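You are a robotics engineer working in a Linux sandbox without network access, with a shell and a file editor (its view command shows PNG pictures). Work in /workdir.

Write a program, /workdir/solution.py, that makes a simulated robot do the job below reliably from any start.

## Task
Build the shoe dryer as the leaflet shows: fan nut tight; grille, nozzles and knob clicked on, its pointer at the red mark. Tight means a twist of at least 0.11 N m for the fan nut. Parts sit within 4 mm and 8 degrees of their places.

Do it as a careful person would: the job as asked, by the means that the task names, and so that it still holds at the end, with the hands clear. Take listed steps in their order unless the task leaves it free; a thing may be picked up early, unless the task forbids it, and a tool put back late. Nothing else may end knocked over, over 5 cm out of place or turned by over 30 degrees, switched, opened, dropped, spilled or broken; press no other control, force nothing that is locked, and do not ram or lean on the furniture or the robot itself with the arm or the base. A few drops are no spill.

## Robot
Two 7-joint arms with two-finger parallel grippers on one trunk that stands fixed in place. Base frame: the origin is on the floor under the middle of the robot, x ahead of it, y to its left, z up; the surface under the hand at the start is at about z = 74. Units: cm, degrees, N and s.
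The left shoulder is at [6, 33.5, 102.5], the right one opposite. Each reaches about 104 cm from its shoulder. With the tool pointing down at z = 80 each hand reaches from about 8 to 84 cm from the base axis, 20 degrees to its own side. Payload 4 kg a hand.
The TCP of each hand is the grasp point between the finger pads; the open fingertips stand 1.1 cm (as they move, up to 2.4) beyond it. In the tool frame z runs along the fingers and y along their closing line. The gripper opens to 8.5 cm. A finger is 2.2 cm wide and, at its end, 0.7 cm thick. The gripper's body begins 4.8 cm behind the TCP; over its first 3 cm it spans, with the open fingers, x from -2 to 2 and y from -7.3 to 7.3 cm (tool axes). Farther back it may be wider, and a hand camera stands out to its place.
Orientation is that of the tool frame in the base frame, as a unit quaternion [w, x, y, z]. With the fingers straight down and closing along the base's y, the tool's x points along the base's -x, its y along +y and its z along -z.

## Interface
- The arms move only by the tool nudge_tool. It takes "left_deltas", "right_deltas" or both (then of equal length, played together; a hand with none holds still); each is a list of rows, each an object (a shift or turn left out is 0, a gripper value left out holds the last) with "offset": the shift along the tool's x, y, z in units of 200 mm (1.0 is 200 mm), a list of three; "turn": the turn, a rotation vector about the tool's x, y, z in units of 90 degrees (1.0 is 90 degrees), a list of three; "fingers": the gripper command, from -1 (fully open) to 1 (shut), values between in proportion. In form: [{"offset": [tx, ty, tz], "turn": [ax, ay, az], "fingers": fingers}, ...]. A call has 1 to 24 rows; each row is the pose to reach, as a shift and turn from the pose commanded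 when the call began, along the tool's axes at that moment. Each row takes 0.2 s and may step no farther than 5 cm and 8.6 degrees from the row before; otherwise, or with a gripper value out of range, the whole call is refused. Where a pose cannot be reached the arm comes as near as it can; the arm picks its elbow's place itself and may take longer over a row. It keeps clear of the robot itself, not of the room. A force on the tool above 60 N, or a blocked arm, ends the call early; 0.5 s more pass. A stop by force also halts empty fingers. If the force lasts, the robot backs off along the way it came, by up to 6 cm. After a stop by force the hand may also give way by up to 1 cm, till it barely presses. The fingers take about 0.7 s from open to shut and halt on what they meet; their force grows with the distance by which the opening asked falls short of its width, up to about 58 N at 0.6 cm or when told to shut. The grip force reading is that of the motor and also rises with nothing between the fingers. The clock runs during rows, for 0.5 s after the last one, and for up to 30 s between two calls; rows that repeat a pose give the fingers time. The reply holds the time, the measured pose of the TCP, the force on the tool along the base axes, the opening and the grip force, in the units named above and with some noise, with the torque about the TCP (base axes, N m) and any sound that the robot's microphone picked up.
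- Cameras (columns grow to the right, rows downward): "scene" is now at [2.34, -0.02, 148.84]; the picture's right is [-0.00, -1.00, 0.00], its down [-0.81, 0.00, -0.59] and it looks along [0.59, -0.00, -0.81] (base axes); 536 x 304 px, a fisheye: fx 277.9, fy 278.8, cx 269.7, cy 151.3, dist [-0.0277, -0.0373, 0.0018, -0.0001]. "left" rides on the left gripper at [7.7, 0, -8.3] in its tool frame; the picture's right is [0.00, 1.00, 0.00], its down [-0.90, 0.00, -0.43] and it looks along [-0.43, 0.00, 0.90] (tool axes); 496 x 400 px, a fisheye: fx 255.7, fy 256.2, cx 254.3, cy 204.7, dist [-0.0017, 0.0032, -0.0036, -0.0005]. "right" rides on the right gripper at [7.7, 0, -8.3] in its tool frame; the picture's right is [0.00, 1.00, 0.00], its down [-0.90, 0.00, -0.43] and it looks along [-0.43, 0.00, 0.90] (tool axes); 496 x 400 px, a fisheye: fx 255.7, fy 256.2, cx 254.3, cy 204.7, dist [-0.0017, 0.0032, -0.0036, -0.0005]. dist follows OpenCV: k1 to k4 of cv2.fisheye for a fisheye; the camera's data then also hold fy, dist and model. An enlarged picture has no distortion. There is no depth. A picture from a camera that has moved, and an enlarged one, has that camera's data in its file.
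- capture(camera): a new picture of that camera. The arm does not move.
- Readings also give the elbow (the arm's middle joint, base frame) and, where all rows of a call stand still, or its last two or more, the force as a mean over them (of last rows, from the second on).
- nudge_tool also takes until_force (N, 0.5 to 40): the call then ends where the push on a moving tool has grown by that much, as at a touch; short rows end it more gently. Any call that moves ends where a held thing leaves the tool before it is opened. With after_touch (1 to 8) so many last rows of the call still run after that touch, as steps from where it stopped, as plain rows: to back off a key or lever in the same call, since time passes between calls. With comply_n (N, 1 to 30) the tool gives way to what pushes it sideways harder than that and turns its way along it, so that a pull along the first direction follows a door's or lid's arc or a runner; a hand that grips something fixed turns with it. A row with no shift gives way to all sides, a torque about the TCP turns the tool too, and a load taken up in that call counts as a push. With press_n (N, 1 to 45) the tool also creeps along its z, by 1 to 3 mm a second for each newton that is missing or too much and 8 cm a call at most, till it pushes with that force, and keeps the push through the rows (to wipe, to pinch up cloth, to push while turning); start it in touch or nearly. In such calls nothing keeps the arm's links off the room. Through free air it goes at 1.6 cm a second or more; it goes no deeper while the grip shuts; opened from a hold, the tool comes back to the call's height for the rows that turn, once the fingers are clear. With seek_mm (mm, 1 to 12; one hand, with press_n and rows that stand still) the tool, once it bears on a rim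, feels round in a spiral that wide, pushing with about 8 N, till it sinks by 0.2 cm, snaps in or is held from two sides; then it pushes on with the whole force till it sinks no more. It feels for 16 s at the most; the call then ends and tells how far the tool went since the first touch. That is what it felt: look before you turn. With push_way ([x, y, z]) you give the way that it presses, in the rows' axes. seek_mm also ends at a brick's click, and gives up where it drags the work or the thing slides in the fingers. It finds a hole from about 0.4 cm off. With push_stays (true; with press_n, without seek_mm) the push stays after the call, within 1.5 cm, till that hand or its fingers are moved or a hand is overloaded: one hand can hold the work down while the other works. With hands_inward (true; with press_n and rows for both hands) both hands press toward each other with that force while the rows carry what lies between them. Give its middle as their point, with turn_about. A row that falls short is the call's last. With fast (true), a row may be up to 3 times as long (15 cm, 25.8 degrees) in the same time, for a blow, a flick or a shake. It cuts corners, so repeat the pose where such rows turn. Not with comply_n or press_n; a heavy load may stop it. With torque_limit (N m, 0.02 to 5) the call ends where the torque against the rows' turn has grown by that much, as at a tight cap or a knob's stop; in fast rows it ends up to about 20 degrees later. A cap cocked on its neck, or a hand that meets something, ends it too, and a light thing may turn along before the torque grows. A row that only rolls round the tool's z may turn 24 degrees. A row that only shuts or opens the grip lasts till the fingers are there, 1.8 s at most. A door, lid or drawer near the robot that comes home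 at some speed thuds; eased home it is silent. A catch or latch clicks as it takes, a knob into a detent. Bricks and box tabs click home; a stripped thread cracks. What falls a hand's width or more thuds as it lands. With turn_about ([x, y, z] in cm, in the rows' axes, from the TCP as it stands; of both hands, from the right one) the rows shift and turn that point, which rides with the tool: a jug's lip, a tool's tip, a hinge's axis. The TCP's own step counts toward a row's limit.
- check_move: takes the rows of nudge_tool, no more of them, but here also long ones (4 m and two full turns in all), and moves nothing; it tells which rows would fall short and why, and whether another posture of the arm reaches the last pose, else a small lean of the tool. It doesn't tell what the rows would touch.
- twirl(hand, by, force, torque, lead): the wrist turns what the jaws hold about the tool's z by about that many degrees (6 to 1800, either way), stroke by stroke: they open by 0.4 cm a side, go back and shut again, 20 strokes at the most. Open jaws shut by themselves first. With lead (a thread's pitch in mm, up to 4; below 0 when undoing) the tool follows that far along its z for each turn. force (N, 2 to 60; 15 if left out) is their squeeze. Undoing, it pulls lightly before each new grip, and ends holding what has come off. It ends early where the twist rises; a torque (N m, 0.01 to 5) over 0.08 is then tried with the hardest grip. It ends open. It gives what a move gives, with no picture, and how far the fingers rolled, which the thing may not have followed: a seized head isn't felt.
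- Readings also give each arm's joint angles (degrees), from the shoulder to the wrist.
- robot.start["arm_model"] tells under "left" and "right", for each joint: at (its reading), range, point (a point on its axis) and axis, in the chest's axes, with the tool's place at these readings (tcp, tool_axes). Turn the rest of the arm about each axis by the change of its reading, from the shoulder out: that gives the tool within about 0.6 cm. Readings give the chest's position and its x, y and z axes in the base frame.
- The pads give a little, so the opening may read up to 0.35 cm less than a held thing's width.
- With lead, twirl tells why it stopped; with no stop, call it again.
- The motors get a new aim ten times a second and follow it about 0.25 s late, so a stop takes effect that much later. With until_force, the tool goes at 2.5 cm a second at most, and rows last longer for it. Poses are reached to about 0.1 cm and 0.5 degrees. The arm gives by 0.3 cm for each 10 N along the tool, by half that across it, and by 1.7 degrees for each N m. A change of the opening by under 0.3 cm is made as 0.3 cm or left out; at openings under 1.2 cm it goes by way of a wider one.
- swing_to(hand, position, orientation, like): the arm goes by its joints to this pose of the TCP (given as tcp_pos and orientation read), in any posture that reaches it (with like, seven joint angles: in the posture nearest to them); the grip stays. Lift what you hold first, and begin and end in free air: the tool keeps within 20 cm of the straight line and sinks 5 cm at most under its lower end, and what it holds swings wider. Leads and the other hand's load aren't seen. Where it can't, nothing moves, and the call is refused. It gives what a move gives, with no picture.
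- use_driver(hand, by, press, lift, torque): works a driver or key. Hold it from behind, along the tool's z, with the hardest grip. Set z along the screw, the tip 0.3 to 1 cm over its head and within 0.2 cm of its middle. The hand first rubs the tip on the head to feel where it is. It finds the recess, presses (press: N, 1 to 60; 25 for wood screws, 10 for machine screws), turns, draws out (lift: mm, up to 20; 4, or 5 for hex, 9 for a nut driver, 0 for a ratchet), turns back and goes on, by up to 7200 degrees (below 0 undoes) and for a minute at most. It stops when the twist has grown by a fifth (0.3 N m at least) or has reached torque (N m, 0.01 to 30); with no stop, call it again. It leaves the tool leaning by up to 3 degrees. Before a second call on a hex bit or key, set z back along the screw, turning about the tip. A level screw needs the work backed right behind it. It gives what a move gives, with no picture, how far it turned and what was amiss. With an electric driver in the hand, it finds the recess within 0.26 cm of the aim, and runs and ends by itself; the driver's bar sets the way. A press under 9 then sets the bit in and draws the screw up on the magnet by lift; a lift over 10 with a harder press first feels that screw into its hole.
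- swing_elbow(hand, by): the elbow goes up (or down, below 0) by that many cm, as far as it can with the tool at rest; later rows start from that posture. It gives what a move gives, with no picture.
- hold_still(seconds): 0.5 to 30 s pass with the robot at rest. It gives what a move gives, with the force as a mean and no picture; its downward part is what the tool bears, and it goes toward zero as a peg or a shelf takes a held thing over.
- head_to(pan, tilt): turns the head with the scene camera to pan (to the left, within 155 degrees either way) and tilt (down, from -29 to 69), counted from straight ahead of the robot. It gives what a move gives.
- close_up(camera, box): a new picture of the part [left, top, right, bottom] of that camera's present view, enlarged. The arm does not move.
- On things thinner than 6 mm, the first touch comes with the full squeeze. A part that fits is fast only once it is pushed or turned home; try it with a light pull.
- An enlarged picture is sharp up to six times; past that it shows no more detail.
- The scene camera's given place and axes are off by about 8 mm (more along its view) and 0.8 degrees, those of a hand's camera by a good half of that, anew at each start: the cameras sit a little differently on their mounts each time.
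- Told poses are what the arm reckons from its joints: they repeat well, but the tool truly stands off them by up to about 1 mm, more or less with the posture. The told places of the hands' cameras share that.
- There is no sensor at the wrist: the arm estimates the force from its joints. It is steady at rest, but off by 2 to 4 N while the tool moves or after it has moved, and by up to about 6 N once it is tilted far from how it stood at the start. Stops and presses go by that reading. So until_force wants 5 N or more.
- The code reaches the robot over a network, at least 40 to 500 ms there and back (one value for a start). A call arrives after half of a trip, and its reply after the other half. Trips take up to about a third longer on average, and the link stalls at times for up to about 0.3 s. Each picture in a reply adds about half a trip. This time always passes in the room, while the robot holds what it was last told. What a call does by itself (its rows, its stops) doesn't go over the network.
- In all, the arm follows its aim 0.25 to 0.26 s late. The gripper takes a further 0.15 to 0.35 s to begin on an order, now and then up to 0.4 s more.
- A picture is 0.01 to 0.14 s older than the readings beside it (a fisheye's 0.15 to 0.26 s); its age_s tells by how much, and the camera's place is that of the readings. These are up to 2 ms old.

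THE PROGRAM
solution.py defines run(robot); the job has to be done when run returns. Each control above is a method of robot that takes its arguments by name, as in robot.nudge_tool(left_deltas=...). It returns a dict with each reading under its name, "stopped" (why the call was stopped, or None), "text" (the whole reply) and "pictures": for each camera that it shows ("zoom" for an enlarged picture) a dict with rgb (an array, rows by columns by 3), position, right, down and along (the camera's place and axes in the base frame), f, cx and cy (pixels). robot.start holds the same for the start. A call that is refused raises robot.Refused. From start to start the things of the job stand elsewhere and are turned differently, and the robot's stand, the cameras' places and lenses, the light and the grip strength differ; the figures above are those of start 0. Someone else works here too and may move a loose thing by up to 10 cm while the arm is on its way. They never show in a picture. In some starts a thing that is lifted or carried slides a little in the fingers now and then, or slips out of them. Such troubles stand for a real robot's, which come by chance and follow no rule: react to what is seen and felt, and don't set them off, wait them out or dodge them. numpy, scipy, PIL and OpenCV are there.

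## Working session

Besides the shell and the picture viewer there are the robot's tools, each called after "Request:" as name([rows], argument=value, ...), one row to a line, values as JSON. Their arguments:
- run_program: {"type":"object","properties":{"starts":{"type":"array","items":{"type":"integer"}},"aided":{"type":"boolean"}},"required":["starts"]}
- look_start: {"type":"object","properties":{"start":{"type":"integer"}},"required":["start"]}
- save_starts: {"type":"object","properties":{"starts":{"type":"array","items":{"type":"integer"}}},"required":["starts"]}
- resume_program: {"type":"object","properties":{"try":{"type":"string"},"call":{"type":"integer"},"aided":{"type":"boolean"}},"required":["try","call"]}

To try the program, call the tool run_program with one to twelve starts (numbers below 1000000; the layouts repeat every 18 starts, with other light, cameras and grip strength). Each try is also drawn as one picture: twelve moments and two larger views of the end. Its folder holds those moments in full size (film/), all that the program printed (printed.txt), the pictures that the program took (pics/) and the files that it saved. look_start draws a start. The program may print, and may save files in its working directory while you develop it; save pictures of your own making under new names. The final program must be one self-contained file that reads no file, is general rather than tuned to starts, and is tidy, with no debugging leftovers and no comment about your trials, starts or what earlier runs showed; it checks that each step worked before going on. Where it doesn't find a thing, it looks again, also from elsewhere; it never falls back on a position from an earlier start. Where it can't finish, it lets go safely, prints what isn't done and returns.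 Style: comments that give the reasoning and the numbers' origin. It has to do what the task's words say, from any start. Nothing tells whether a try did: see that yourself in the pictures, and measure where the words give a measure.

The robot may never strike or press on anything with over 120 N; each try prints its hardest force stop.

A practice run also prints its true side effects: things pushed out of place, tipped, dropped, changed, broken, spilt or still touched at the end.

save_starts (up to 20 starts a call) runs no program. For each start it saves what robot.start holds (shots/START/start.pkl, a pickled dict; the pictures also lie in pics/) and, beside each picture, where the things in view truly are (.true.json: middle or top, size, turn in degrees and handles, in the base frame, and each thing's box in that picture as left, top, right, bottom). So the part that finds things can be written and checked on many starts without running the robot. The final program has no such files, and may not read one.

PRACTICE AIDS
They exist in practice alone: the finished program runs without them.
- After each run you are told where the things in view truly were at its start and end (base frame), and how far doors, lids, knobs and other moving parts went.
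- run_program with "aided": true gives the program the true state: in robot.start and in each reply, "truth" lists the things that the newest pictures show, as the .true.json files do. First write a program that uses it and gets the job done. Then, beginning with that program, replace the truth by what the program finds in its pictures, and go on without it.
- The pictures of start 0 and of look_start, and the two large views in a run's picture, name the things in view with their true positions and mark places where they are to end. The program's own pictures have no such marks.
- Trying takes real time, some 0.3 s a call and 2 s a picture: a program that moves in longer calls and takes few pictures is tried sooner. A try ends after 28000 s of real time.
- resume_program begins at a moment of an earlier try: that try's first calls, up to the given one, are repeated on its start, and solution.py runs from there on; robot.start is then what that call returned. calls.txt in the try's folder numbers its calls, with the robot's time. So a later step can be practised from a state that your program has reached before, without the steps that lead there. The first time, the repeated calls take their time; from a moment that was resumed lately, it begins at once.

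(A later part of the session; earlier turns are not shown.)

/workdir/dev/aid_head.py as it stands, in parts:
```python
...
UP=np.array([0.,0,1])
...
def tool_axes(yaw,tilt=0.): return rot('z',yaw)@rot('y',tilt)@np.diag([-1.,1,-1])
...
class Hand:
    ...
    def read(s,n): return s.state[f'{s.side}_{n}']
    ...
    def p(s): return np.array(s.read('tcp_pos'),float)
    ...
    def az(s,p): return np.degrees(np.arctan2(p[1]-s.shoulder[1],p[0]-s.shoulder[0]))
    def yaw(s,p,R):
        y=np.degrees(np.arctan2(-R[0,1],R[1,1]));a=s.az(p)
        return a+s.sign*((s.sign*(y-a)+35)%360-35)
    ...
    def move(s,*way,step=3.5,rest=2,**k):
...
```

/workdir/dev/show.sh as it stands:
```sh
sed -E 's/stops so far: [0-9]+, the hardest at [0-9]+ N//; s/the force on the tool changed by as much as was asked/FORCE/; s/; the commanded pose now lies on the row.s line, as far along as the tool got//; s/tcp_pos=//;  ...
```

Request:
run_program(starts=[1,2,3,4,6,7], aided=true)

```text
start 1: the program ran to its end; ended at 630 s after 334 calls; force stops 0; side effects: none; picture: runs/010_start1/film.png
truly, at the start (base frame, cm): fan wheel middle [55.8, -27.0, 76.3], turned -57.0 degrees; dust filter middle [44.5, -26.0, 75.9], turned -90.0 degrees; scent cartridge middle [36.0, -33.6, 77.4], turned -111.0 degrees; lint strainer middle [37.5, 19.0, 75.6], turned -90.0 degrees; long air pipe middle [57.5, 40.0, 81.9], turned -90.0 degrees; lint strainer middle [37.5, 26.0, 75.6], turned -90.0 degrees; long air pipe middle [57.5, 26.0, 81.9], turned -90.0 degrees; lint strainer middle [37.5, 33.0, 75.6], turned -90.0 degrees; short air pipe middle [57.5, 19.0, 79.4], turned -90.0 degrees; lint strainer middle [34.4, 41.4, 75.6], turned 35.0 degrees; short air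 pipe middle [57.5, 33.0, 79.4], turned -90.0 degrees; fan nut middle [30.3, -32.3, 75.5], turned 167.0 degrees; fan grille middle [55.5, -39.5, 76.7], turned -90.0 degrees; timer knob middle [38.9, -41.5, 75.9], turned 10.0 degrees; blue shoe nozzle middle [47.0, 19.0, 78.0], turned -90.0 degrees; blue shoe nozzle middle [47.0, 34.0, 78.0], turned -90.0 degrees
truly, at the end (base frame, cm): fan wheel middle [49.0, -2.0, 78.2], turned -31.0 degrees; dust filter middle [45.4, -21.2, 75.9], turned -88.0 degrees; scent cartridge middle [58.8, -1.9, 82.3], turned 90.0 degrees; long air pipe middle [57.5, 8.8, 86.4], turned -121.0 degrees; long air pipe middle [57.5, -12.8, 86.4], turned -124.0 degrees; short air pipe middle [40.6, -12.7, 83.9], turned -144.0 degrees; short air pipe middle [40.5, 8.9, 83.9], turned -126.0 degrees; fan nut middle [49.1, -2.0, 81.0], turned -159.0 degrees; fan grille middle [49.1, -2.0, 83.7], turned -43.0 degrees; timer knob middle [39.3, -2.0, 81.5], turned -91.0 degrees; blue shoe nozzle middle [57.3, -12.6, 95.4], turned -117.0 degrees; blue shoe nozzle middle [57.5, 8.8, 95.1], turned -116.0 degrees; orange shoe nozzle middle [40.5, 8.9, 90.0], turned -126.0 degrees; orange shoe nozzle middle [40.6, -12.7, 90.0], turned -143.0 degrees
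tcp_pos=[47.03, 26.49, 79.25] contact_force=[-0.6, -0.5, 1.4] mean force=[-0.58, -0.5, 1.32] grip_width=5.08 grasp_force=55.5 | 
    down: bottom at 6.9 t=569.8 tcp_pos=[40.6, -12.86, 91.65] contact_force=[0.6, 0.4, -0.6] grip_width=5.08 grasp_force=55.8 | stopped in row 10 (left hand): the force on the tool changed by as much as was asked; the commanded pose now lies on the row's line, as far along as the tool got
    press: bottom at 6.89 t=571.2 tcp_pos=[40.61, -12.83, 91.64] contact_force=[0.8, 0.8, 2.5] grip_width=5.08 grasp_force=55.5 | 
    press: bottom at 6.89 t=572.5 tcp_pos=[40.61, -12.85, 91.64] contact_force=[0.5, 1.7, 6.9] grip_width=5.08 grasp_force=55.8 | 
    press: bottom at 6.87 t=573.8 tcp_pos=[40.62, -12.88, 91.62] contact_force=[-0.2, 2.3, 11.6] grip_width=5.08 grasp_force=55.4 | 
    press: bottom at 6.62 t=575.2 tcp_pos=[40.65, -12.88, 91.37] contact_force=[-0.6, 3.1, 12.9] grip_width=5.08 grasp_force=55.6 | 
    press: bottom at 6.46 t=576.5 tcp_pos=[40.64, -12.9, 91.21] contact_force=[-1.0, 4.5, 15.9] grip_width=5.08 grasp_force=55.7 | heard: snap
== orange shoe nozzle [47.  41.5 78. ] [40.6  8.8 80.5]
    grip t=598.4 tcp_pos=[47.04, 41.56, 79.14] contact_force=[0.2, 0.4, -0.9] mean force=[0.23, 0.42, -0.85] grip_width=5.08 grasp_force=56.1 | 
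    down: bottom at 7.14 t=610.3 tcp_pos=[40.67, 8.75, 91.89] contact_force=[1.4, 0.4, -1.0] grip_width=5.08 grasp_force=56.0 | stopped in row 8 (left hand): the force on the tool changed by as much as was asked; the commanded pose now lies on the row's line, as far along as the tool got
    press: bottom at 6.97 t=611.6 tcp_pos=[40.64, 8.74, 91.72] contact_force=[3.2, 0.3, 1.7] grip_width=5.08 grasp_force=56.0 | 
    press: bottom at 6.96 t=612.9 tcp_pos=[40.67, 8.72, 91.71] contact_force=[1.8, 1.5, 8.9] grip_width=5.08 grasp_force=56.4 | 
    press: bottom at 6.87 t=614.2 tcp_pos=[40.67, 8.75, 91.62] contact_force=[0.6, 1.6, 13.7] grip_width=5.08 grasp_force=56.0 | 
    press: bottom at 6.78 t=615.6 tcp_pos=[40.68, 8.7, 91.53] contact_force=[-1.3, 2.7, 17.5] grip_width=5.08 grasp_force=56.5 | 
    press: bottom at 6.74 t=616.9 tcp_pos=[40.67, 8.69, 91.49] contact_force=[-0.6, 3.0, 22.4] grip_width=5.08 grasp_force=56.0 | 
    press: bottom at 6.66 t=618.2 tcp_pos=[40.67, 8.7, 91.41] contact_force=[-1.5, 4.1, 26.8] grip_width=5.08 grasp_force=56.5 | 
    press: bottom at 6.3 t=619.5 tcp_pos=[40.64, 8.65, 91.05] contact_force=[-0.8, 3.5, 26.1] grip_width=5.08 grasp_force=56.0 | heard: snap

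start 2: the program crashed; ended at 418 s after 255 calls; force stops 0; side effects: none; picture: runs/010_start2/film.png
truly, at the start (base frame, cm): fan wheel middle [55.9, -19.5, 76.3], turned 153.0 degrees; dust filter middle [44.5, -21.0, 75.9], turned -90.0 degrees; scent cartridge middle [27.1, -16.9, 77.4], turned 139.0 degrees; lint strainer middle [37.5, 24.0, 75.6], turned -90.0 degrees; long air pipe middle [57.5, 45.0, 81.9], turned -90.0 degrees; lint strainer middle [37.5, 31.0, 75.6], turned -90.0 degrees; long air pipe middle [57.5, 31.0, 81.9], turned -90.0 degrees; lint strainer middle [37.5, 38.0, 75.6], turned -90.0 degrees; short air pipe middle [57.5, 24.0, 79.4], turned -90.0 degrees; lint strainer middle [37.5, 45.0, 75.6], turned -90.0 degrees; short air pipe middle [57.5, 38.0, 79.4], turned -90.0 degrees; fan nut middle [37.7, -32.1, 75.5], turned 24.0 degrees; fan grille middle [55.5, -34.5, 76.7], turned -90.0 degrees; timer knob middle [33.2, -39.8, 75.9], turned 26.0 degrees; blue shoe nozzle middle [47.0, 24.0, 78.0], turned -90.0 degrees; blue shoe nozzle middle [47.0, 39.0, 78.0], turned -90.0 degrees
truly, at the end (base frame, cm): dust filter middle [49.1, 3.0, 82.7], turned -68.0 degrees; scent cartridge middle [58.7, 3.0, 82.0], turned 90.0 degrees; long air pipe middle [57.5, 45.0, 81.9], turned -90.0 degrees; lint strainer middle [57.5, 13.8, 78.6], turned -111.0 degrees; long air pipe middle [57.5, 31.0, 81.9], turned -90.0 degrees; lint strainer middle [40.5, -7.7, 78.6], turned -144.0 degrees; short air pipe middle [57.5, 24.0, 79.4], turned -90.0 degrees; lint strainer middle [40.5, 13.8, 78.6], turned -140.0 degrees; short air pipe middle [57.5, 38.0, 79.4], turned -90.0 degrees; fan grille middle [49.0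, 3.0, 83.8], turned -49.0 degrees; timer knob middle [39.2, 3.0, 81.5], turned -91.0 degrees; blue shoe nozzle middle [47.0, 24.0, 78.0], turned -90.0 degrees; blue shoe nozzle middle [47.0, 39.0, 78.0], turned -90.0 degrees; orange shoe nozzle middle [47.0, 46.5, 78.0], turned -90.0 degrees; orange shoe nozzle middle [47.0, 31.5, 78.0], turned -90.0 degrees; dryer base middle [49.0, 3.0, 78.8], turned -90.0 degrees
rip t=355.6 tcp_pos=[46.44, 32.47, 96.48] contact_force=[0.6, -0.8, 0.4] mean force=[0.61, -0.71, 0.35] grip_width=0.0 grasp_force=37.5 | 
    MISSED {'name': 'short air pipe', 'centre': [57.5, 24.0, 79.4], 'size': [4.0, 4.0, 9.0], 'yaw': -90.0, 'tilt': 0, 'foot_top_z': [74.9, 83.9]}
== short air pipe [57.5, 38.0, 79.4] [40.6 13.8 80.5]
    grip t=369.4 tcp_pos=[45.6, 34.47, 96.41] contact_force=[-0.7, 0.7, 0.8] mean force=[-0.62, 0.65, 0.75] grip_width=0.0 grasp_force=38.2 | 
    MISSED {'name': 'short air pipe', 'centre': [57.5, 38.0, 79.4], 'size': [4.0, 4.0, 9.0], 'yaw': -90.0, 'tilt': 0, 'foot_top_z': [74.9, 83.9]}
== blue shoe nozzle [47.0, 24.0, 78.0] [57.4 -7.8 80.5]
    grip t=384.6 tcp_pos=[42.31, 32.53, 96.13] contact_force=[-0.1, 0.8, 0.6] mean force=[-0.08, 0.77, 0.7] grip_width=0.0 grasp_force=37.3 | 
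    MISSED {'name': 'blue shoe nozzle', 'centre': [47.0, 24.0, 78.0], 'size': [5.1, 5.1, 6.2], 'yaw': -90.0, 'tilt': 0, 'foot_top_z': [74.9, 81.1]}
== blue shoe nozzle [47.0, 39.0, 78.0] [57.4 13.8 80.5]
    grip t=399.3 tcp_pos=[42.58, 36.67, 91.54] contact_force=[-1.5, 0.1, 1.5] mean force=[-1.52, 0.06, 1.53] grip_width=0.0 grasp_force=37.5 | 
    MISSED {'name': 'blue shoe nozzle', 'centre': [47.0, 39.0, 78.0], 'size': [5.1, 5.1, 6.2], 'yaw': -90.0, 'tilt': 0, 'foot_top_z': [74.9, 81.1]}
== orange shoe nozzle [47.  31.5 78. ] [40.6 -7.8 80.5]
    grip t=413.8 tcp_pos=[40.59, 35.39, 93.79] contact_force=[-1.3, -0.1, 0.8] mean force=[-1.25, -0.07, 0.94] grip_width=0.0 grasp_force=37.7 | 
    MISSED None
Traceback (most recent call last):
  File "solution.py", line 136, in run
    for c,s in zip(of('blue shoe nozzle'),S[2:]): do(h,'orange shoe nozzle',np.array(c)+[0,7.5,0],s,top=7.9,safe=92)
                                                  ~~^^^^^^^^^^^^^^^^^^^^^^^^^^^^^^^^^^^^^^^^^^^^^^^^^^^^^^^^^^^^^^^^
  File "solution.py", line 93, in do
    t=truth(h,name,c);print('    MISSED',t);h.grip(op);h.move((h.p+UP*8,None));return do(h,name,t['centre'],target,top,safe) if np.linalg.norm(np.array(t['centre'])-c)>0.3 else False
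                                                                                                                                                        ~^^^^^^^^^^
TypeError: 'NoneType' object is not subscriptable

start 3: the program ran to its end; ended at 431 s after 301 calls; force stops 0; side effects: none; picture: runs/010_start3/film.png
truly, at the start (base frame, cm): fan wheel middle [68.7, -15.5, 76.3], turned -179.0 degrees; dust filter middle [54.5, -16.0, 75.9], turned -90.0 degrees; scent cartridge middle [42.2, -13.0, 77.4], turned 142.0 degrees; lint strainer middle [47.5, 29.0, 75.6], turned -90.0 degrees; long air pipe middle [67.5, 50.0, 81.9], turned -90.0 degrees; lint strainer middle [47.5, 36.0, 75.6], turned -90.0 degrees; long air pipe middle [67.5, 36.0, 81.9], turned -90.0 degrees; lint strainer middle [47.5, 43.0, 75.6], turned -90.0 degrees; short air pipe middle [67.5, 29.0, 79.4], turned -90.0 degrees; lint strainer middle [47.5, 50.0, 75.6], turned -90.0 degrees; short air pipe middle [67.5, 43.0, 79.4], turned -90.0 degrees; fan nut middle [57.2, -25.7, 75.5], turned -116.0 degrees; fan grille middle [65.5, -29.5, 76.7], turned -90.0 degrees; timer knob middle [48.7, -33.0, 75.9], turned 151.0 degrees; blue shoe nozzle middle [57.0, 29.0, 78.0], turned -90.0 degrees; blue shoe nozzle middle [57.0, 44.0, 78.0], turned -90.0 degrees
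truly, at the end (base frame, cm): dust filter middle [59.1, 8.1, 82.7], turned -72.0 degrees; scent cartridge middle [68.8, 8.0, 82.6], turned 90.0 degrees; lint strainer middle [67.5, -2.8, 78.6], turned -113.0 degrees; long air pipe middle [67.5, 18.8, 84.9], turned -110.0 degrees; lint strainer middle [47.5, 36.0, 75.6], turned -90.0 degrees; long air pipe middle [63.4, 28.9, 79.1], turned -21.0 degrees; lint strainer middle [47.5, 43.0, 75.6], turned -90.0 degrees; short air pipe middle [71.6, 75.6, 75.7], turned -44.0 degrees; lint strainer middle [47.5, 50.0, 75.6], turned -90.0 degrees; short air pipe middle [62.3, 36.6, 76.7], turned -34.0 degrees; fan grille middle [59.1, 8.0, 83.8], turned -56.0 degrees; timer knob middle [49.2, 8.0, 81.5], turned -103.0 degrees; blue shoe nozzle middle [60.7, -17.1, 77.4], turned -40.0 degrees; blue shoe nozzle middle [67.4, 18.8, 93.9], turned -103.0 degrees; orange shoe nozzle middle [50.6, 18.8, 85.0], turned -99.0 degrees; orange shoe nozzle middle [59.9, -3.6, 83.5], turned -53.0 degrees
pos=[50.61, -2.84, 90.51] contact_force=[3.0, 2.6, -1.8] grip_width=5.12 grasp_force=46.0 | 
    press: bottom at 5.47 t=381.3 tcp_pos=[50.61, -2.84, 90.22] contact_force=[1.1, 2.0, -0.9] grip_width=5.12 grasp_force=45.6 | 
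    press: bottom at 5.15 t=382.2 tcp_pos=[50.61, -2.84, 89.9] contact_force=[1.4, 1.6, -0.5] grip_width=5.12 grasp_force=45.9 | 
    press: bottom at 4.91 t=383.2 tcp_pos=[50.63, -2.82, 89.66] contact_force=[1.2, 1.6, 0.0] grip_width=5.12 grasp_force=46.0 | 
    press: bottom at 4.6 t=384.2 tcp_pos=[50.6, -2.82, 89.35] contact_force=[1.4, 0.0, -1.4] grip_width=5.12 grasp_force=46.1 | 
    press: bottom at 4.28 t=385.2 tcp_pos=[50.6, -2.81, 89.03] contact_force=[1.7, 1.3, -1.2] grip_width=5.12 grasp_force=46.0 | 
    press: bottom at 3.95 t=386.2 tcp_pos=[50.64, -2.82, 88.7] contact_force=[1.8, 2.0, -1.5] grip_width=5.12 grasp_force=45.9 | 
    press: bottom at 3.71 t=387.2 tcp_pos=[50.65, -2.83, 88.46] contact_force=[1.2, 1.0, -1.2] grip_width=5.12 grasp_force=45.6 | 
== orange shoe nozzle [57.  51.5 78. ] [50.6 18.8 80.5]
    grip t=404.7 tcp_pos=[57.03, 51.52, 79.13] contact_force=[0.8, 0.3, -0.6] mean force=[1.03, 0.36, -0.64] grip_width=5.07 grasp_force=46.0 | 
    lifted in hand [ 0.04 -0.04  1.13] tilt 0 yaw -90.0 w 5.07 t 406.3
    hover in hand [-0.01 -0.01  0.98] tilt 1 yaw -101.0 w 5.04 t 410.6
    down: bottom at 5.8 t=414.4 tcp_pos=[50.61, 18.78, 90.55] contact_force=[1.1, 1.1, -0.9] grip_width=5.04 grasp_force=44.8 | 
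    press: bottom at 5.48 t=415.4 tcp_pos=[50.65, 18.79, 90.23] contact_force=[1.3, 0.7, -1.0] grip_width=5.04 grasp_force=44.9 | 
    press: bottom at 5.17 t=416.4 tcp_pos=[50.64, 18.8, 89.92] contact_force=[2.0, 1.2, -1.5] grip_width=5.04 grasp_force=45.0 | 
    press: bottom at 4.85 t=417.3 tcp_pos=[50.66, 18.81, 89.6] contact_force=[2.9, 1.7, -2.0] grip_width=5.04 grasp_force=44.1 | 
    press: bottom at 4.56 t=418.3 tcp_pos=[50.64, 18.81, 89.31] contact_force=[1.7, 1.2, -2.4] grip_width=5.04 grasp_force=44.4 | 
    press: bottom at 4.26 t=419.3 tcp_pos=[50.67, 18.82, 89.01] contact_force=[1.9, 3.3, -1.1] grip_width=5.04 grasp_force=44.5 | 
    press: bottom at 3.96 t=420.2 tcp_pos=[50.66, 18.83, 88.71] contact_force=[1.4, 1.3, -0.7] grip_width=5.04 grasp_force=44.5 | 
    press: bottom at 3.71 t=421.2 tcp_pos=[50.64, 18.78, 88.46] contact_force=[0.5, 0.3, -0.6] grip_width=5.04 grasp_force=44.4 | 
    pressed in hand [0.04 0.02 0.95] tilt 0 yaw -101.0 w 5.04 t 422.2
    END [0.  0.  1.4] tilt 0 yaw -99.0

start 4: the program ran to its end; ended at 517 s after 327 calls; force stops 0; side effects: none; picture: runs/010_start4/film.png
truly, at the start (base frame, cm): fan wheel middle [66.5, -25.5, 76.3], turned -90.0 degrees; dust filter middle [54.5, -26.0, 75.9], turned -90.0 degrees; scent cartridge middle [41.7, -28.0, 77.4], turned 66.0 degrees; lint strainer middle [47.5, 19.0, 75.6], turned -90.0 degrees; long air pipe middle [67.5, 40.0, 81.9], turned -90.0 degrees; lint strainer middle [47.5, 26.0, 75.6], turned -90.0 degrees; long air pipe middle [67.5, 26.0, 81.9], turned -90.0 degrees; lint strainer middle [47.5, 33.0, 75.6], turned -90.0 degrees; short air pipe middle [67.5, 19.0, 79.4], turned -90.0 degrees; lint strainer middle [47.4, 41.3,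 75.6], turned -45.0 degrees; short air pipe middle [67.5, 33.0, 79.4], turned -90.0 degrees; fan nut middle [43.1, -36.6, 75.5], turned -138.0 degrees; fan grille middle [64.1, -42.8, 76.7], turned 10.0 degrees; timer knob middle [48.5, -40.8, 75.9], turned 106.0 degrees; blue shoe nozzle middle [57.0, 19.0, 78.0], turned -90.0 degrees; blue shoe nozzle middle [57.0, 34.0, 78.0], turned -90.0 degrees
truly, at the end (base frame, cm): dust filter middle [59.1, -2.0, 82.7], turned -69.0 degrees; scent cartridge middle [68.7, -2.0, 82.0], turned 90.0 degrees; lint strainer middle [67.5, -12.8, 80.6], turned -119.0 degrees; long air pipe middle [67.4, 8.8, 84.9], turned -112.0 degrees; lint strainer middle [47.5, 26.0, 75.6], turned -90.0 degrees; long air pipe middle [76.1, -15.1, 76.2], turned 138.0 degrees; lint strainer middle [47.5, 33.0, 75.6], turned -90.0 degrees; short air pipe middle [50.6, -12.8, 82.4], turned -136.0 degrees; lint strainer middle [47.4, 41.3, 75.6], turned -45.0 degrees; short air pipe middle [50.5, 8.9, 82.4], turned -120.0 degrees; fan grille middle [59.1, -2.0, 83.8], turned 49.0 degrees; timer knob middle [49.2, -2.0, 81.5], turned -91.0 degrees; blue shoe nozzle middle [96.0, -13.3, 77.1], turned -28.0 degrees; blue shoe nozzle middle [67.4, 8.8, 94.0], turned -112.0 degrees; orange shoe nozzle middle [50.5, 8.9, 88.5], turned -128.0 degrees; orange shoe nozzle middle [50.6, -12.8, 88.9], turned -136.0 degrees
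 shoe nozzle [57.  26.5 78. ] [ 50.6 -12.8  80.5]
    grip t=452.7 tcp_pos=[57.01, 26.56, 79.19] contact_force=[-0.4, -0.7, 5.3] mean force=[0.2, -0.7, 0.88] grip_width=5.08 grasp_force=46.1 | 
    down: bottom at 5.96 t=463.4 tcp_pos=[50.61, -12.82, 90.71] contact_force=[0.5, -0.5, 2.8] grip_width=5.08 grasp_force=46.3 | 
    press: bottom at 5.8 t=464.4 tcp_pos=[50.6, -12.81, 90.55] contact_force=[0.0, 0.7, 5.5] grip_width=5.08 grasp_force=46.5 | 
    press: bottom at 5.73 t=465.5 tcp_pos=[50.6, -12.83, 90.48] contact_force=[-0.8, 0.8, 7.5] grip_width=5.08 grasp_force=47.1 | 
    press: bottom at 5.48 t=466.6 tcp_pos=[50.59, -12.83, 90.23] contact_force=[-1.7, 1.8, 9.6] grip_width=5.08 grasp_force=46.6 | 
    press: bottom at 5.45 t=467.6 tcp_pos=[50.59, -12.82, 90.2] contact_force=[-2.2, 2.2, 13.2] grip_width=5.08 grasp_force=46.1 | 
    press: bottom at 5.39 t=468.7 tcp_pos=[50.61, -12.83, 90.14] contact_force=[-2.9, 2.7, 17.0] grip_width=5.08 grasp_force=46.6 | 
    press: bottom at 5.34 t=469.7 tcp_pos=[50.61, -12.83, 90.09] contact_force=[-3.4, 3.1, 19.8] grip_width=5.08 grasp_force=46.2 | 
    press: bottom at 5.3 t=471.0 tcp_pos=[50.62, -12.82, 90.05] contact_force=[-4.1, 3.7, 23.0] grip_width=5.08 grasp_force=46.7 | 
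== orange shoe nozzle [57.  41.5 78. ] [50.6  8.8 80.5]
    grip t=489.1 tcp_pos=[57.02, 41.52, 79.15] contact_force=[1.1, -0.1, 0.0] mean force=[0.97, -0.02, 0.09] grip_width=5.08 grasp_force=46.8 | 
    down: bottom at 5.77 t=499.2 tcp_pos=[50.54, 8.81, 90.52] contact_force=[0.1, -0.3, -0.5] grip_width=5.05 grasp_force=44.6 | 
    press: bottom at 5.64 t=500.2 tcp_pos=[50.58, 8.8, 90.39] contact_force=[-1.2, -0.2, 4.2] grip_width=5.05 grasp_force=45.0 | 
    press: bottom at 5.51 t=501.3 tcp_pos=[50.61, 8.8, 90.26] contact_force=[-1.0, -0.2, 7.4] grip_width=5.05 grasp_force=44.5 | 
    press: bottom at 5.28 t=502.3 tcp_pos=[50.64, 8.8, 90.03] contact_force=[-1.7, -0.4, 7.5] grip_width=5.05 grasp_force=44.5 | 
    press: bottom at 5.21 t=503.4 tcp_pos=[50.6, 8.8, 89.96] contact_force=[-0.9, 0.1, 13.4] grip_width=5.05 grasp_force=44.7 | 
    press: bottom at 5.16 t=504.4 tcp_pos=[50.67, 8.78, 89.91] contact_force=[-2.4, 0.3, 17.1] grip_width=5.05 grasp_force=45.1 | 
    press: bottom at 5.07 t=505.5 tcp_pos=[50.63, 8.77, 89.82] contact_force=[-2.7, 0.6, 20.5] grip_width=5.05 grasp_force=45.3 | 
    press: bottom at 4.66 t=506.6 tcp_pos=[50.6, 8.78, 89.41] contact_force=[-1.4, 0.5, 19.6] grip_width=5.05 grasp_force=44.4 | heard: snap

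start 6: the program crashed; ended at 364 s after 258 calls; force stops 0; side effects: none; picture: runs/010_start6/film.png
truly, at the start (base frame, cm): fan wheel middle [57.6, -23.4, 76.3], turned -173.0 degrees; dust filter middle [44.5, -26.0, 75.9], turned -90.0 degrees; scent cartridge middle [32.0, -38.1, 77.4], turned 8.0 degrees; lint strainer middle [37.5, 19.0, 75.6], turned -90.0 degrees; long air pipe middle [57.5, 40.0, 81.9], turned -90.0 degrees; lint strainer middle [37.5, 26.0, 75.6], turned -90.0 degrees; long air pipe middle [57.5, 26.0, 81.9], turned -90.0 degrees; lint strainer middle [37.5, 33.0, 75.6], turned -90.0 degrees; short air pipe middle [57.5, 19.0, 79.4], turned -90.0 degrees; lint strainer middle [37.5, 40.0, 75.6], turned -90.0 degrees; short air pipe middle [57.5, 33.0, 79.4], turned -90.0 degrees; fan nut middle [28.1, -31.2, 75.5], turned 131.0 degrees; fan grille middle [53.3, -38.2, 76.7], turned 13.0 degrees; timer knob middle [36.2, -46.6, 75.9], turned 76.0 degrees; blue shoe nozzle middle [47.0, 19.0, 78.0], turned -90.0 degrees; blue shoe nozzle middle [47.0, 34.0, 78.0], turned -90.0 degrees
truly, at the end (base frame, cm): dust filter middle [49.1, -2.0, 82.7], turned -64.0 degrees; scent cartridge middle [58.7, -1.9, 80.6], turned 90.0 degrees; long air pipe middle [57.5, 40.0, 81.9], turned -90.0 degrees; lint strainer middle [57.5, 8.8, 80.7], turned -91.0 degrees; long air pipe middle [57.5, 26.0, 81.9], turned -90.0 degrees; lint strainer middle [40.6, -12.7, 78.6], turned -153.0 degrees; short air pipe middle [57.5, 19.0, 79.4], turned -90.0 degrees; lint strainer middle [40.5, 8.8, 78.6], turned -132.0 degrees; short air pipe middle [57.5, 33.0, 79.4], turned -90.0 degrees; fan grille middle [49.0,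 -1.9, 83.8], turned 53.0 degrees; timer knob middle [39.2, -2.0, 81.5], turned -90.0 degrees; blue shoe nozzle middle [47.0, 19.0, 78.0], turned -90.0 degrees; blue shoe nozzle middle [47.0, 34.0, 78.0], turned -90.0 degrees; orange shoe nozzle middle [47.0, 41.5, 78.0], turned -90.0 degrees; orange shoe nozzle middle [47.0, 26.5, 78.0], turned -90.0 degrees; dryer base middle [49.0, -2.0, 78.8], turned -90.0 degrees
=314.6 tcp_pos=[43.74, 26.73, 96.34] contact_force=[0.2, 0.4, 0.3] mean force=[0.24, 0.42, 0.42] grip_width=0.0 grasp_force=33.7 | 
    MISSED {'name': 'short air pipe', 'centre': [57.5, 19.0, 79.4], 'size': [4.0, 4.0, 9.0], 'yaw': -90.0, 'tilt': 0, 'foot_top_z': [74.9, 83.9]}
== short air pipe [57.5, 33.0, 79.4] [40.6  8.8 80.5]
    grip t=325.8 tcp_pos=[43.43, 29.22, 95.9] contact_force=[0.0, -0.3, 1.1] mean force=[-0.04, -0.31, 0.98] grip_width=0.0 grasp_force=34.1 | 
    MISSED {'name': 'short air pipe', 'centre': [57.5, 33.0, 79.4], 'size': [4.0, 4.0, 9.0], 'yaw': -90.0, 'tilt': 0, 'foot_top_z': [74.9, 83.9]}
== blue shoe nozzle [47.0, 19.0, 78.0] [ 57.4 -12.8  80.5]
    grip t=337.9 tcp_pos=[39.51, 29.36, 95.85] contact_force=[-0.6, 0.9, -0.8] mean force=[-0.51, 0.94, -0.74] grip_width=0.0 grasp_force=34.0 | 
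    MISSED {'name': 'blue shoe nozzle', 'centre': [47.0, 19.0, 78.0], 'size': [5.1, 5.1, 6.2], 'yaw': -90.0, 'tilt': 0, 'foot_top_z': [74.9, 81.1]}
== blue shoe nozzle [47.0, 34.0, 78.0] [57.4  8.8 80.5]
    grip t=349.5 tcp_pos=[40.04, 32.12, 93.09] contact_force=[0.8, 2.0, -1.0] mean force=[0.71, 1.97, -1.0] grip_width=0.0 grasp_force=24.5 | 
    MISSED {'name': 'blue shoe nozzle', 'centre': [47.0, 34.0, 78.0], 'size': [5.1, 5.1, 6.2], 'yaw': -90.0, 'tilt': 0, 'foot_top_z': [74.9, 81.1]}
== orange shoe nozzle [47.  26.5 78. ] [ 40.6 -12.8  80.5]
    grip t=360.9 tcp_pos=[38.32, 31.48, 94.48] contact_force=[0.4, 1.0, -0.6] mean force=[0.28, 0.98, -0.57] grip_width=0.0 grasp_force=35.5 | 
    MISSED None
Traceback (most recent call last):
  File "solution.py", line 136, in run
    for c,s in zip(of('blue shoe nozzle'),S[2:]): do(h,'orange shoe nozzle',np.array(c)+[0,7.5,0],s,top=7.9,safe=92)
                                                  ~~^^^^^^^^^^^^^^^^^^^^^^^^^^^^^^^^^^^^^^^^^^^^^^^^^^^^^^^^^^^^^^^^
  File "solution.py", line 93, in do
    t=truth(h,name,c);print('    MISSED',t);h.grip(op);h.move((h.p+UP*8,None));return do(h,name,t['centre'],target,top,safe) if np.linalg.norm(np.array(t['centre'])-c)>0.3 else False
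                                                                                                                                                        ~^^^^^^^^^^
TypeError: 'NoneType' object is not subscriptable

start 7: the program ran to its end; ended at 531 s after 319 calls; force stops 0; side effects: none; picture: runs/010_start7/film.png
truly, at the start (base frame, cm): fan wheel middle [58.2, -35.8, 76.3], turned -34.0 degrees; dust filter middle [34.1, -44.4, 75.9], turned -78.0 degrees; scent cartridge middle [33.3, -32.1, 77.4], turned 82.0 degrees; lint strainer middle [42.5, 9.0, 75.6], turned -90.0 degrees; long air pipe middle [62.5, 30.0, 81.9], turned -90.0 degrees; lint strainer middle [42.5, 16.0, 75.6], turned -90.0 degrees; long air pipe middle [62.5, 16.0, 81.9], turned -90.0 degrees; lint strainer middle [42.5, 23.0, 75.6], turned -90.0 degrees; short air pipe middle [62.5, 9.0, 79.4], turned -90.0 degrees; lint strainer middle [42.5, 30.0, 75.6], turned -90.0 degrees; short air pipe middle [62.5, 23.0, 79.4], turned -90.0 degrees; fan nut middle [47.0, -33.7, 75.5], turned -144.0 degrees; fan grille middle [60.5, -49.5, 76.7], turned -90.0 degrees; timer knob middle [42.9, -51.9, 75.9], turned 39.0 degrees; blue shoe nozzle middle [52.0, 9.0, 78.0], turned -90.0 degrees; blue shoe nozzle middle [52.0, 24.0, 78.0], turned -90.0 degrees
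truly, at the end (base frame, cm): dust filter middle [54.1, -12.1, 82.7], turned -33.0 degrees; scent cartridge middle [63.7, -11.9, 82.2], turned 90.0 degrees; long air pipe middle [62.4, -1.1, 86.4], turned -119.0 degrees; long air pipe middle [62.5, -22.8, 86.4], turned -119.0 degrees; short air pipe middle [45.5, -22.7, 83.9], turned -123.0 degrees; lint strainer middle [43.4, 23.1, 75.6], turned -141.0 degrees; short air pipe middle [45.5, -1.2, 82.4], turned -131.0 degrees; fan grille middle [54.1, -12.0, 83.8], turned -49.0 degrees; timer knob middle [44.2, -12.0, 81.5], turned -89.0 degrees; blue shoe nozzle middle [62.6, -22.7, 95.5], turned -106.0 degrees; blue shoe nozzle middle [62.4, -1.1, 95.0], turned -108.0 degrees; orange shoe nozzle middle [49.1, 31.9, 77.4], turned -155.0 degrees; orange shoe nozzle middle [45.5, -22.7, 90.1], turned -128.0 degrees
.97 t 471.8
    down: bottom at 11.97 t=475.9 tcp_pos=[62.13, -0.94, 96.69] contact_force=[1.4, 1.9, 2.3] grip_width=4.97 grasp_force=46.5 | stopped in row 9 (left hand): the force on the tool changed by as much as was asked; the commanded pose now lies on the row's line, as far along as the tool got
    press: bottom at 11.97 t=476.9 tcp_pos=[62.12, -0.94, 96.69] contact_force=[1.5, 2.1, 5.8] grip_width=4.97 grasp_force=46.4 | 
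    press: bottom at 11.96 t=478.1 tcp_pos=[62.14, -0.95, 96.68] contact_force=[0.9, 2.1, 9.8] grip_width=4.97 grasp_force=46.8 | 
    press: bottom at 11.93 t=479.2 tcp_pos=[62.15, -0.95, 96.65] contact_force=[0.9, 2.0, 13.4] grip_width=4.97 grasp_force=46.5 | 
    press: bottom at 11.87 t=480.3 tcp_pos=[62.11, -0.97, 96.59] contact_force=[1.5, 1.9, 15.7] grip_width=4.97 grasp_force=46.5 | 
    press: bottom at 11.77 t=481.4 tcp_pos=[62.11, -0.95, 96.49] contact_force=[1.5, 1.3, 18.7] grip_width=4.97 grasp_force=46.6 | 
    press: bottom at 11.47 t=482.5 tcp_pos=[62.11, -0.97, 96.19] contact_force=[1.6, 1.3, 17.7] grip_width=4.97 grasp_force=46.8 | heard: snap
    pressed in hand [ 0.11 -0.02  1.07] tilt 1 yaw -110.0 w 4.97 t 483.6
    END [ 0.   0.1 11.4] tilt 0 yaw -108.0
== orange shoe nozzle [52.  16.5 78. ] [ 45.6 -22.8  80.5]
    grip t=500.4 tcp_pos=[51.71, 16.57, 79.16] contact_force=[0.7, 0.7, 0.4] mean force=[0.94, 0.54, 0.92] grip_width=4.97 grasp_force=46.8 | 
    down: bottom at 6.96 t=511.2 tcp_pos=[45.41, -22.57, 91.68] contact_force=[1.6, -0.5, 0.7] grip_width=4.97 grasp_force=46.7 | stopped in row 9 (left hand): the force on the tool changed by as much as was asked; the commanded pose now lies on the row's line, as far along as the tool got
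    press: bottom at 6.93 t=512.3 tcp_pos=[45.41, -22.59, 91.65] contact_force=[1.1, -0.2, 4.5] grip_width=4.97 grasp_force=46.5 | 
    press: bottom at 6.92 t=513.4 tcp_pos=[45.41, -22.6, 91.64] contact_force=[0.8, 0.2, 7.5] grip_width=4.97 grasp_force=46.4 | 
    press: bottom at 6.91 t=514.5 tcp_pos=[45.44, -22.61, 91.63] contact_force=[0.7, -0.5, 10.9] grip_width=4.97 grasp_force=46.8 | 
    press: bottom at 6.87 t=515.6 tcp_pos=[45.45, -22.61, 91.59] contact_force=[-0.2, 0.2, 14.7] grip_width=4.97 grasp_force=47.0 | 
    press: bottom at 6.53 t=516.8 tcp_pos=[45.44, -22.57, 91.25] contact_force=[-0.1, 0.1, 15.3] grip_width=4.97 grasp_force=46.9 | heard: snap
== orange shoe nozzle [52.  31.5 78. ] [45.6 -1.2 80.5]
    MOVED to [49.1, 31.9, 77.4] 85 t 526.9
    tilted; skip
```

```bash
cd /workdir; ls -ld --time-style=full-iso runs/010*/printed.txt runs/010*/pics/000_left.png | awk '{print $7,$9}' | cut -c1-8,19-; for s in 1 2 3 4 6 7; do echo "#### $s"; bash dev/show.sh runs/010_start$s | awk '/^==/{n=$2" "$3; next} /MOVED|DROPPED|MISSED|carry|lift |descent|reach/{print n":",$0} /lifted in/{l=$4" "$5" "$6" "$7} /hover in/{h=$0; gsub(/[][]/," ",l); gsub(/[][]/," ",h); split(l,a," "); split(h,b," "); if ((a[1]-b[4])^2+(a[3]-b[6])^2>0.04) print n": SLID",l,"->",h}' | sed -E "s/'size.*tilt/tilt/; s/out of reach, approached as far as the arm can//" | cut -c1-230 | head -9; done
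```

```text
00:00:00 runs/010_start1/pics/000_left.png
23:02:35 runs/010_start1/printed.txt
00:00:00 runs/010_start2/pics/000_left.png
22:54:43 runs/010_start2/printed.txt
00:00:00 runs/010_start3/pics/000_left.png
22:55:55 runs/010_start3/printed.txt
00:00:00 runs/010_start4/pics/000_left.png
22:58:48 runs/010_start4/printed.txt
00:00:00 runs/010_start6/pics/000_left.png
22:54:20 runs/010_start6/printed.txt
00:00:00 runs/010_start7/pics/000_left.png
22:59:36 runs/010_start7/printed.txt
#### 1
dust filter:     carry t=90.5 [46.39, -15.53, 87.87] F[-0.1, 0.4, 1.1] w0.0 g42.8 | heard: thud / stopped in row 7: the held thing left the tool; the commanded pose is now the measured one
dust filter: SLID  -0.05 -0.01 2.49  tilt ->     hover in hand  -4.88 -3.02 11.98  tilt 0 yaw -88.0 w 0.0 t 90.5
dust filter:     DROPPED {'name': 'dust filter', 'centre': [45.4, -21.2, 75.9], tilt': 0, 'foot_top_z': [74.9, 76.9]}
blue shoe: SLID  0. 0.01 1.14  tilt ->     hover in hand  -0.05  0.08  1.5   tilt 6 yaw -117.0 w 4.93 t 483.4
#### 2
long air:     MISSED {'name': 'long air pipe', 'centre': [57.5, 31.0, 81.9], tilt': 0, 'foot_top_z': [74.9, 88.9]}
long air:     MISSED {'name': 'long air pipe', 'centre': [57.5, 45.0, 81.9], tilt': 0, 'foot_top_z': [74.9, 88.9]}
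short air:     MISSED {'name': 'short air pipe', 'centre': [57.5, 24.0, 79.4], tilt': 0, 'foot_top_z': [74.9, 83.9]}
short air:     MISSED {'name': 'short air pipe', 'centre': [57.5, 38.0, 79.4], tilt': 0, 'foot_top_z': [74.9, 83.9]}
blue shoe:     MISSED {'name': 'blue shoe nozzle', 'centre': [47.0, 24.0, 78.0], tilt': 0, 'foot_top_z': [74.9, 81.1]}
blue shoe:     MISSED {'name': 'blue shoe nozzle', 'centre': [47.0, 39.0, 78.0], tilt': 0, 'foot_top_z': [74.9, 81.1]}
orange shoe:     MISSED None
orange shoe:     t=truth(h,name,c);print('    MISSED',t);h.grip(op);h.move((h.p+UP*8,None));return do(h,name,t['centre'],target,top,safe) if np.linalg.norm(np.array(t['centre'])-c)>0.3 else False
#### 3
lint strainer:     MISSED {'name': 'lint strainer', 'centre': [47.5, 36.0, 75.6], tilt': 0, 'foot_top_z': [74.9, 76.4]}
lint strainer:     MISSED {'name': 'lint strainer', 'centre': [47.5, 43.0, 75.6], tilt': 0, 'foot_top_z': [74.9, 76.4]}
lint strainer:     MISSED {'name': 'lint strainer', 'centre': [47.5, 50.0, 75.6], tilt': 0, 'foot_top_z': [74.9, 76.4]}
long air:     carry t=255.4 [67.03, 33.52, 105.12] F[0.9, 0.2, -1.7] w0.0 g37.7 | heard: thud / stopped in row 5: the held thing left the tool; the commanded pose is now the measured one
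long air: SLID  -0.98 -0.02 8.11  tilt ->     hover in hand  -3.1  -2.49 22.94  tilt 3 yaw -123.0 w 0.0 t 255.4
long air:     DROPPED {'name': 'long air pipe', 'centre': [67.5, 36.0, 81.9], tilt': 0, 'foot_top_z': [74.9, 88.9]}
short air:     MOVED to [62.4, 36.5, 76.7] 87 t 288.3
short air:     MOVED to [62.4, 36.5, 76.7] 87 t 291.8
#### 4
lint strainer:     MISSED {'name': 'lint strainer', 'centre': [47.5, 26.0, 75.6], tilt': 0, 'foot_top_z': [74.9, 76.4]}
lint strainer:     MISSED {'name': 'lint strainer', 'centre': [47.5, 33.0, 75.6], tilt': 0, 'foot_top_z': [74.9, 76.4]}
lint strainer:     MISSED {'name': 'lint strainer', 'centre': [47.4, 41.3, 75.6], tilt': 0, 'foot_top_z': [74.9, 76.4]}
#### 6
long air:     MISSED {'name': 'long air pipe', 'centre': [57.5, 26.0, 81.9], tilt': 0, 'foot_top_z': [74.9, 88.9]}
long air:     MISSED {'name': 'long air pipe', 'centre': [57.5, 40.0, 81.9], tilt': 0, 'foot_top_z': [74.9, 88.9]}
short air:     MISSED {'name': 'short air pipe', 'centre': [57.5, 19.0, 79.4], tilt': 0, 'foot_top_z': [74.9, 83.9]}
short air:     MISSED {'name': 'short air pipe', 'centre': [57.5, 33.0, 79.4], tilt': 0, 'foot_top_z': [74.9, 83.9]}
blue shoe:     MISSED {'name': 'blue shoe nozzle', 'centre': [47.0, 19.0, 78.0], tilt': 0, 'foot_top_z': [74.9, 81.1]}
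blue shoe:     MISSED {'name': 'blue shoe nozzle', 'centre': [47.0, 34.0, 78.0], tilt': 0, 'foot_top_z': [74.9, 81.1]}
orange shoe:     MISSED None
orange shoe:     t=truth(h,name,c);print('    MISSED',t);h.grip(op);h.move((h.p+UP*8,None));return do(h,name,t['centre'],target,top,safe) if np.linalg.norm(np.array(t['centre'])-c)>0.3 else False
#### 7
scent cartridge: SLID  -0. 0.03 2.98  tilt ->     hover in hand  -0.02 -0.    3.56  tilt 0 yaw 90.0 w 4.99 t 176.8
lint strainer:     carry t=288.9 [43.82, 17.67, 91.16] F[0.3, 2.2, -0.5] w0.0 g37.0 | heard: thud / stopped in row 8: the held thing left the tool; the commanded pose is now the measured one
lint strainer: SLID  0.05 0.05 2.4   ->     hover in hand   1.33  5.22 15.58  tilt 0 yaw -141.0 w 0.0 t 288.9
lint strainer:     DROPPED {'name': 'lint strainer', 'centre': [43.4, 23.1, 75.6], tilt': 0, 'foot_top_z': [74.9, 76.4]}
orange shoe:     MOVED to [49.1, 31.9, 77.4] 85 t 526.9
```

```bash
cd /workdir; bash dev/show.sh runs/010_start6 | grep -A3 -B4 "long air pipe \[57.5, 26" | cut -c1-200; awk '$2>268 && $2<295' runs/010_start6/calls.txt | tr '\n' ';'; echo; bash dev/show.sh runs/010_start4 | grep -A12 "== lint strainer .47.5, 19" | cut -c1-200;  for s in 1 2 3 4 6 7; do bash dev/show.sh runs/010_start$s | grep -A7 "== scent" | grep "down\|END"| cut -c1-120; done
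```

```text
    lifted in hand [ 0.06 -0.06  2.28] tilt 0 yaw -90.0 w 3.15 t 272.1
    hover in hand [ 0.05 -0.    2.34] tilt 0 yaw -138.0 w 3.15 t 276.2
    down: bottom at 0.85 t=279.2 [40.63, 8.85, 84.47] F[-0.5, 1.9, -0.3] w3.15 g45.8 | 
    END [-0.1   0.   -2.65] tilt 0 yaw -132.0
== long air pipe [57.5, 26.0, 81.9] [ 57.4 -12.8  80.5]
    grip t=293.2 [43.98, 16.74, 95.49] F[0.1, -0.1, 0.3]  w0.0 g34.5 | 
    MISSED {'name': 'long air pipe', 'centre': [57.5, 26.0, 81.9], 'size': [4.0, 4.0, 14.0], 'yaw': -90.0, 'tilt': 0, 'foot_top_z': [74.9, 88.9]}
== long air pipe [57.5, 40.0, 81.9] [57.4  8.8 80.5]
169 268.5 s nudge_tool;170 270.4 s nudge_tool;171 272.1 s nudge_tool;172 272.1 s capture;173 276.2 s nudge_tool;174 276.3 s capture;175 277.6 s nudge_tool;176 279.2 s nudge_tool;177 280.8 s nudge_tool;178 282.2 s nudge_tool;179 282.3 s capture;180 285.2 s nudge_tool;181 286.2 s nudge_tool;182 287.8 s nudge_tool;183 287.9 s capture;184 288.8 s nudge_tool;185 289.6 s nudge_tool;186 290.4 s nudge_tool;187 291.2 s nudge_tool;188 293.2 s nudge_tool;189 293.3 s capture;
== lint strainer [47.5, 19.0, 75.6] [ 67.4 -12.8  80.5]
    grip t=200.3 [46.8, 19.21, 78.11] F[-1.4, -0.8, 2.8]  w3.13 g46.7 | 
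    lifted in hand [-0.19 -0.    2.55] tilt 0 yaw -91.0 w 3.13 t 201.9
    hover in hand [-0.21  0.06  2.54] tilt 2 yaw -111.0 w 3.13 t 206.7
    down: bottom at 1.02 t=209.8 [66.86, -12.29, 84.7] F[1.2, -2.0, 1.6] w3.13 g47.0 | 
    END [ 0.1   0.   -0.65] tilt 15 yaw -119.0
== lint strainer [47.5, 26.0, 75.6] [67.4  8.8 80.5]
    grip t=228.7 [47.52, 25.76, 79.74] F[1.1, 0.1, 0.1]  w0.0 g36.3 | 
    MISSED {'name': 'lint strainer', 'centre': [47.5, 26.0, 75.6], 'size': [3.2, 3.2, 1.5], 'yaw': -90.0, 'tilt': 0, 'foot_top_z': [74.9, 76.4]}
== lint strainer [47.5, 33.0, 75.6] [ 50.6 -12.8  80.5]
    grip t=242.0 [47.27, 32.14, 82.84] F[2.7, 0.1, 1.7]  w0.0 g37.4 | 
    MISSED {'name': 'lint strainer', 'centre': [47.5, 33.0, 75.6], 'size': [3.2, 3.2, 1.5], 'yaw': -90.0, 'tilt': 0, 'foot_top_z': [74.9, 76.4]}
== lint strainer [47.4, 41.3, 75.6] [50.6  8.8 80.5]
    down: bottom at -0.67 t=198.4 [58.63, -1.92, 85.3] F[1.0, -0.3, 1.3] w5.0 g57.2 | stopped in row 9: FORCE
    END [ 0.1  0.1 -0.7] tilt 0 yaw 90.0
    down: bottom at -1.0 t=193.2 [58.68, 3.04, 84.97] F[3.2, 1.6, -1.8] w5.0 g46.5 | stopped in row 9: FORCE
    END [ 0.1  0.  -1. ] tilt 0 yaw 90.0
    down: bottom at -0.26 t=161.4 [67.87, 8.09, 85.58] F[0.6, -0.6, 0.8] w5.01 g46.1 | stopped in row 7: FORCE
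    END [ 0.2  0.  -0.4] tilt 1 yaw 90.0
    down: bottom at -0.95 t=176.7 [68.32, -1.94, 84.99] F[0.6, 1.3, -1.6] w5.0 g46.9 | stopped in row 9: FORCE
    END [ 0.1  0.  -1. ] tilt 0 yaw 90.0
    down: bottom at -2.45 t=175.5 [58.64, -1.93, 83.52] F[-0.5, -1.6, 9.6] w4.99 g45.5 | 
    END [ 0.1  0.1 -2.4] tilt 0 yaw 90.0
    down: bottom at -0.22 t=180.4 [63.74, -11.99, 85.75] F[0.5, -0.5, 2.1] w4.99 g46.6 | stopped in row 7: FORCE
    END [ 0.1  0.1 -0.8] tilt 0 yaw 90.0
```

```bash
cd /workdir/dev; cat aid_head.py > ../solution.py; cat >> ../solution.py <<'E'
def run(robot):
    h=Hand(robot,'left');print(h.p,h.read('joint angles'),h.read('elbow'))
    r=h.move((h.p+(h.shoulder-h.p)*[.1,.1,0]+UP*max(0,96-h.p[2]),None),([57.5,26,95],tool_axes(90)),step=4.8)
    print(r['text'])
E
```

```text
(no output)
```

Request:
resume_program(try="runs/010_start6", call=178)

```text
start 6: the program ran to its end; ended at 285 s after 1 calls; force stops 0; side effects: none; picture: runs/011_start6/film.png
truly, at the start (base frame, cm): fan wheel middle [57.6, -23.4, 76.3], turned -173.0 degrees; dust filter middle [44.5, -26.0, 75.9], turned -90.0 degrees; scent cartridge middle [32.0, -38.1, 77.4], turned 8.0 degrees; lint strainer middle [37.5, 19.0, 75.6], turned -90.0 degrees; long air pipe middle [57.5, 40.0, 81.9], turned -90.0 degrees; lint strainer middle [37.5, 26.0, 75.6], turned -90.0 degrees; long air pipe middle [57.5, 26.0, 81.9], turned -90.0 degrees; lint strainer middle [37.5, 33.0, 75.6], turned -90.0 degrees; short air pipe middle [57.5, 19.0, 79.4], turned -90.0 degrees; lint strainer middle [37.5, 40.0, 75.6], turned -90.0 degrees; short air pipe middle [57.5, 33.0, 79.4], turned -90.0 degrees; fan nut middle [28.1, -31.2, 75.5], turned 131.0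 degrees; fan grille middle [53.3, -38.2, 76.7], turned 13.0 degrees; timer knob middle [36.2, -46.6, 75.9], turned 76.0 degrees; blue shoe nozzle middle [47.0, 19.0, 78.0], turned -90.0 degrees; blue shoe nozzle middle [47.0, 34.0, 78.0], turned -90.0 degrees
truly, at the end (base frame, cm): fan wheel middle [49.1, -2.0, 78.2], turned -148.0 degrees; dust filter middle [49.1, -2.0, 82.7], turned -64.0 degrees; scent cartridge middle [58.7, -1.9, 80.6], turned 90.0 degrees; lint strainer middle [57.6, -12.8, 78.6], turned -103.0 degrees; long air pipe middle [57.5, 40.0, 81.9], turned -90.0 degrees; lint strainer middle [57.5, 8.8, 80.7], turned -91.0 degrees; long air pipe middle [57.5, 26.0, 81.9], turned -90.0 degrees; lint strainer middle [40.6, -12.7, 78.6], turned -153.0 degrees; short air pipe middle [57.5, 19.0, 79.4], turned -90.0 degrees; lint strainer middle [40.5, 8.8, 78.6], turned -132.0 degrees; short air pipe middle [57.5, 33.0, 79.4], turned -90.0 degrees; fan nut middle [49.0, -2.0, 81.0], turned 168.0 degrees; fan grille middle [49.0, -1.9, 83.8], turned 53.0 degrees; timer knob middle [39.2, -2.0, 81.5], turned -90.0 degrees; blue shoe nozzle middle [47.0, 19.0, 78.0], turned -90.0 degrees; blue shoe nozzle middle [47.0, 34.0, 78.0], turned -90.0 degrees
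[40.64  8.8  91.51] [81.8, 44.0, 79.4, 104.2, -45.7, 72.7, -144.0] [11.32, 3.79, 132.29]
clock: 285.1
left_tcp_pos: [49.1, 19.98, 95.34]
left_orientation: [-0.001, -0.361, 0.933, 0.002]
left_contact_force: [-0.5, 2.4, -0.5]
left_moment: [-0.43, -0.27, 0.06]
left_grip_width: 4.12
left_grasp_force: 0.0
left_joint angles: [56.7, 75.8, 120.1, 94.9, -70.9, 117.6, -175.5]
left_elbow: [29.72, -0.41, 112.29]
left hand out of reach, approached as far as the arm can: row 11 (row 11: joint 6, 7 at its end (1 is at the shoulder); short by 0.3 cm and 2.0 degrees)
right_tcp_pos: [27.8, -47.81, 106.15]
right_orientation: [0.0, 0.261, 0.965, -0.002]
right_contact_force: [2.3, 0.7, -0.2]
right_moment: [-0.1, 0.32, 0.02]
right_grip_width: 5.89
right_grasp_force: 0.1
right_joint angles: [-79.6, 62.5, -135.6, 108.2, 44.5, 117.5, 97.8]
right_elbow: [11.1, -69.81, 122.31]
left joints allow a turn about the tool's z of: [360.0, 0.0]
chest position: [0.01, -0.0, 102.46]
chest axes: [[1.0, 0.0, 0.0], [0.0, 1.0, 0.0], [0.0, 0.0, 1.0]]
head pan, tilt: [0.0, 52.0]
```

```bash
cd /workdir/dev; cat aid_head.py > ../solution.py; cat >> ../solution.py <<'E'
def run(robot):
    h=Hand(robot,'left')
    def rep(tag):
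        r=h.state;print(tag,r['clock'],h.p.round(0),'t',round(h.yaw(h.p,h.R)-h.az(h.p)),h.read('joint angles'),np.round(h.read('elbow')),[l for l in r['text'].split('\n') if not l.startswith(('left_','right_','chest','head','clock','right j'))])
    rep('start')
    h.move((h.p+(h.shoulder-h.p)*[.15,.15,0]+UP*max(0,100-h.p[2]),None),([28,h.sign*48,106],tool_axes(h.sign*30)),step=4.8);rep('park')
    for c,t in (([37.5,19,95],10),([57,-12,88],10),([37.5,26,95],10),([57,9,88],90),([37.5,33,80],90),([40,-12,88],180),([37.5,40,80],150),([57,26,95],240),([28,48,106],120)):
        c=np.array(c,float);c[2]=max(c[2],98);h.move((c,tool_axes(h.az(c)+t)),step=4.8);rep('m')
    h.state=robot.swing_elbow(hand='left',by=20);rep('elbow')
    h.state=robot.swing_to(hand='left',position=[45,10,104],orientation=[0,0,1,0],like=[10,30,-30,80,10,80,120]);rep('swing')
    h.state=robot.swing_to(hand='left',position=[45,30,104],orientation=[0,1,0,0],like=[0,30,0,80,0,80,0]);rep('swing')
E
```

```text
(no output)
```

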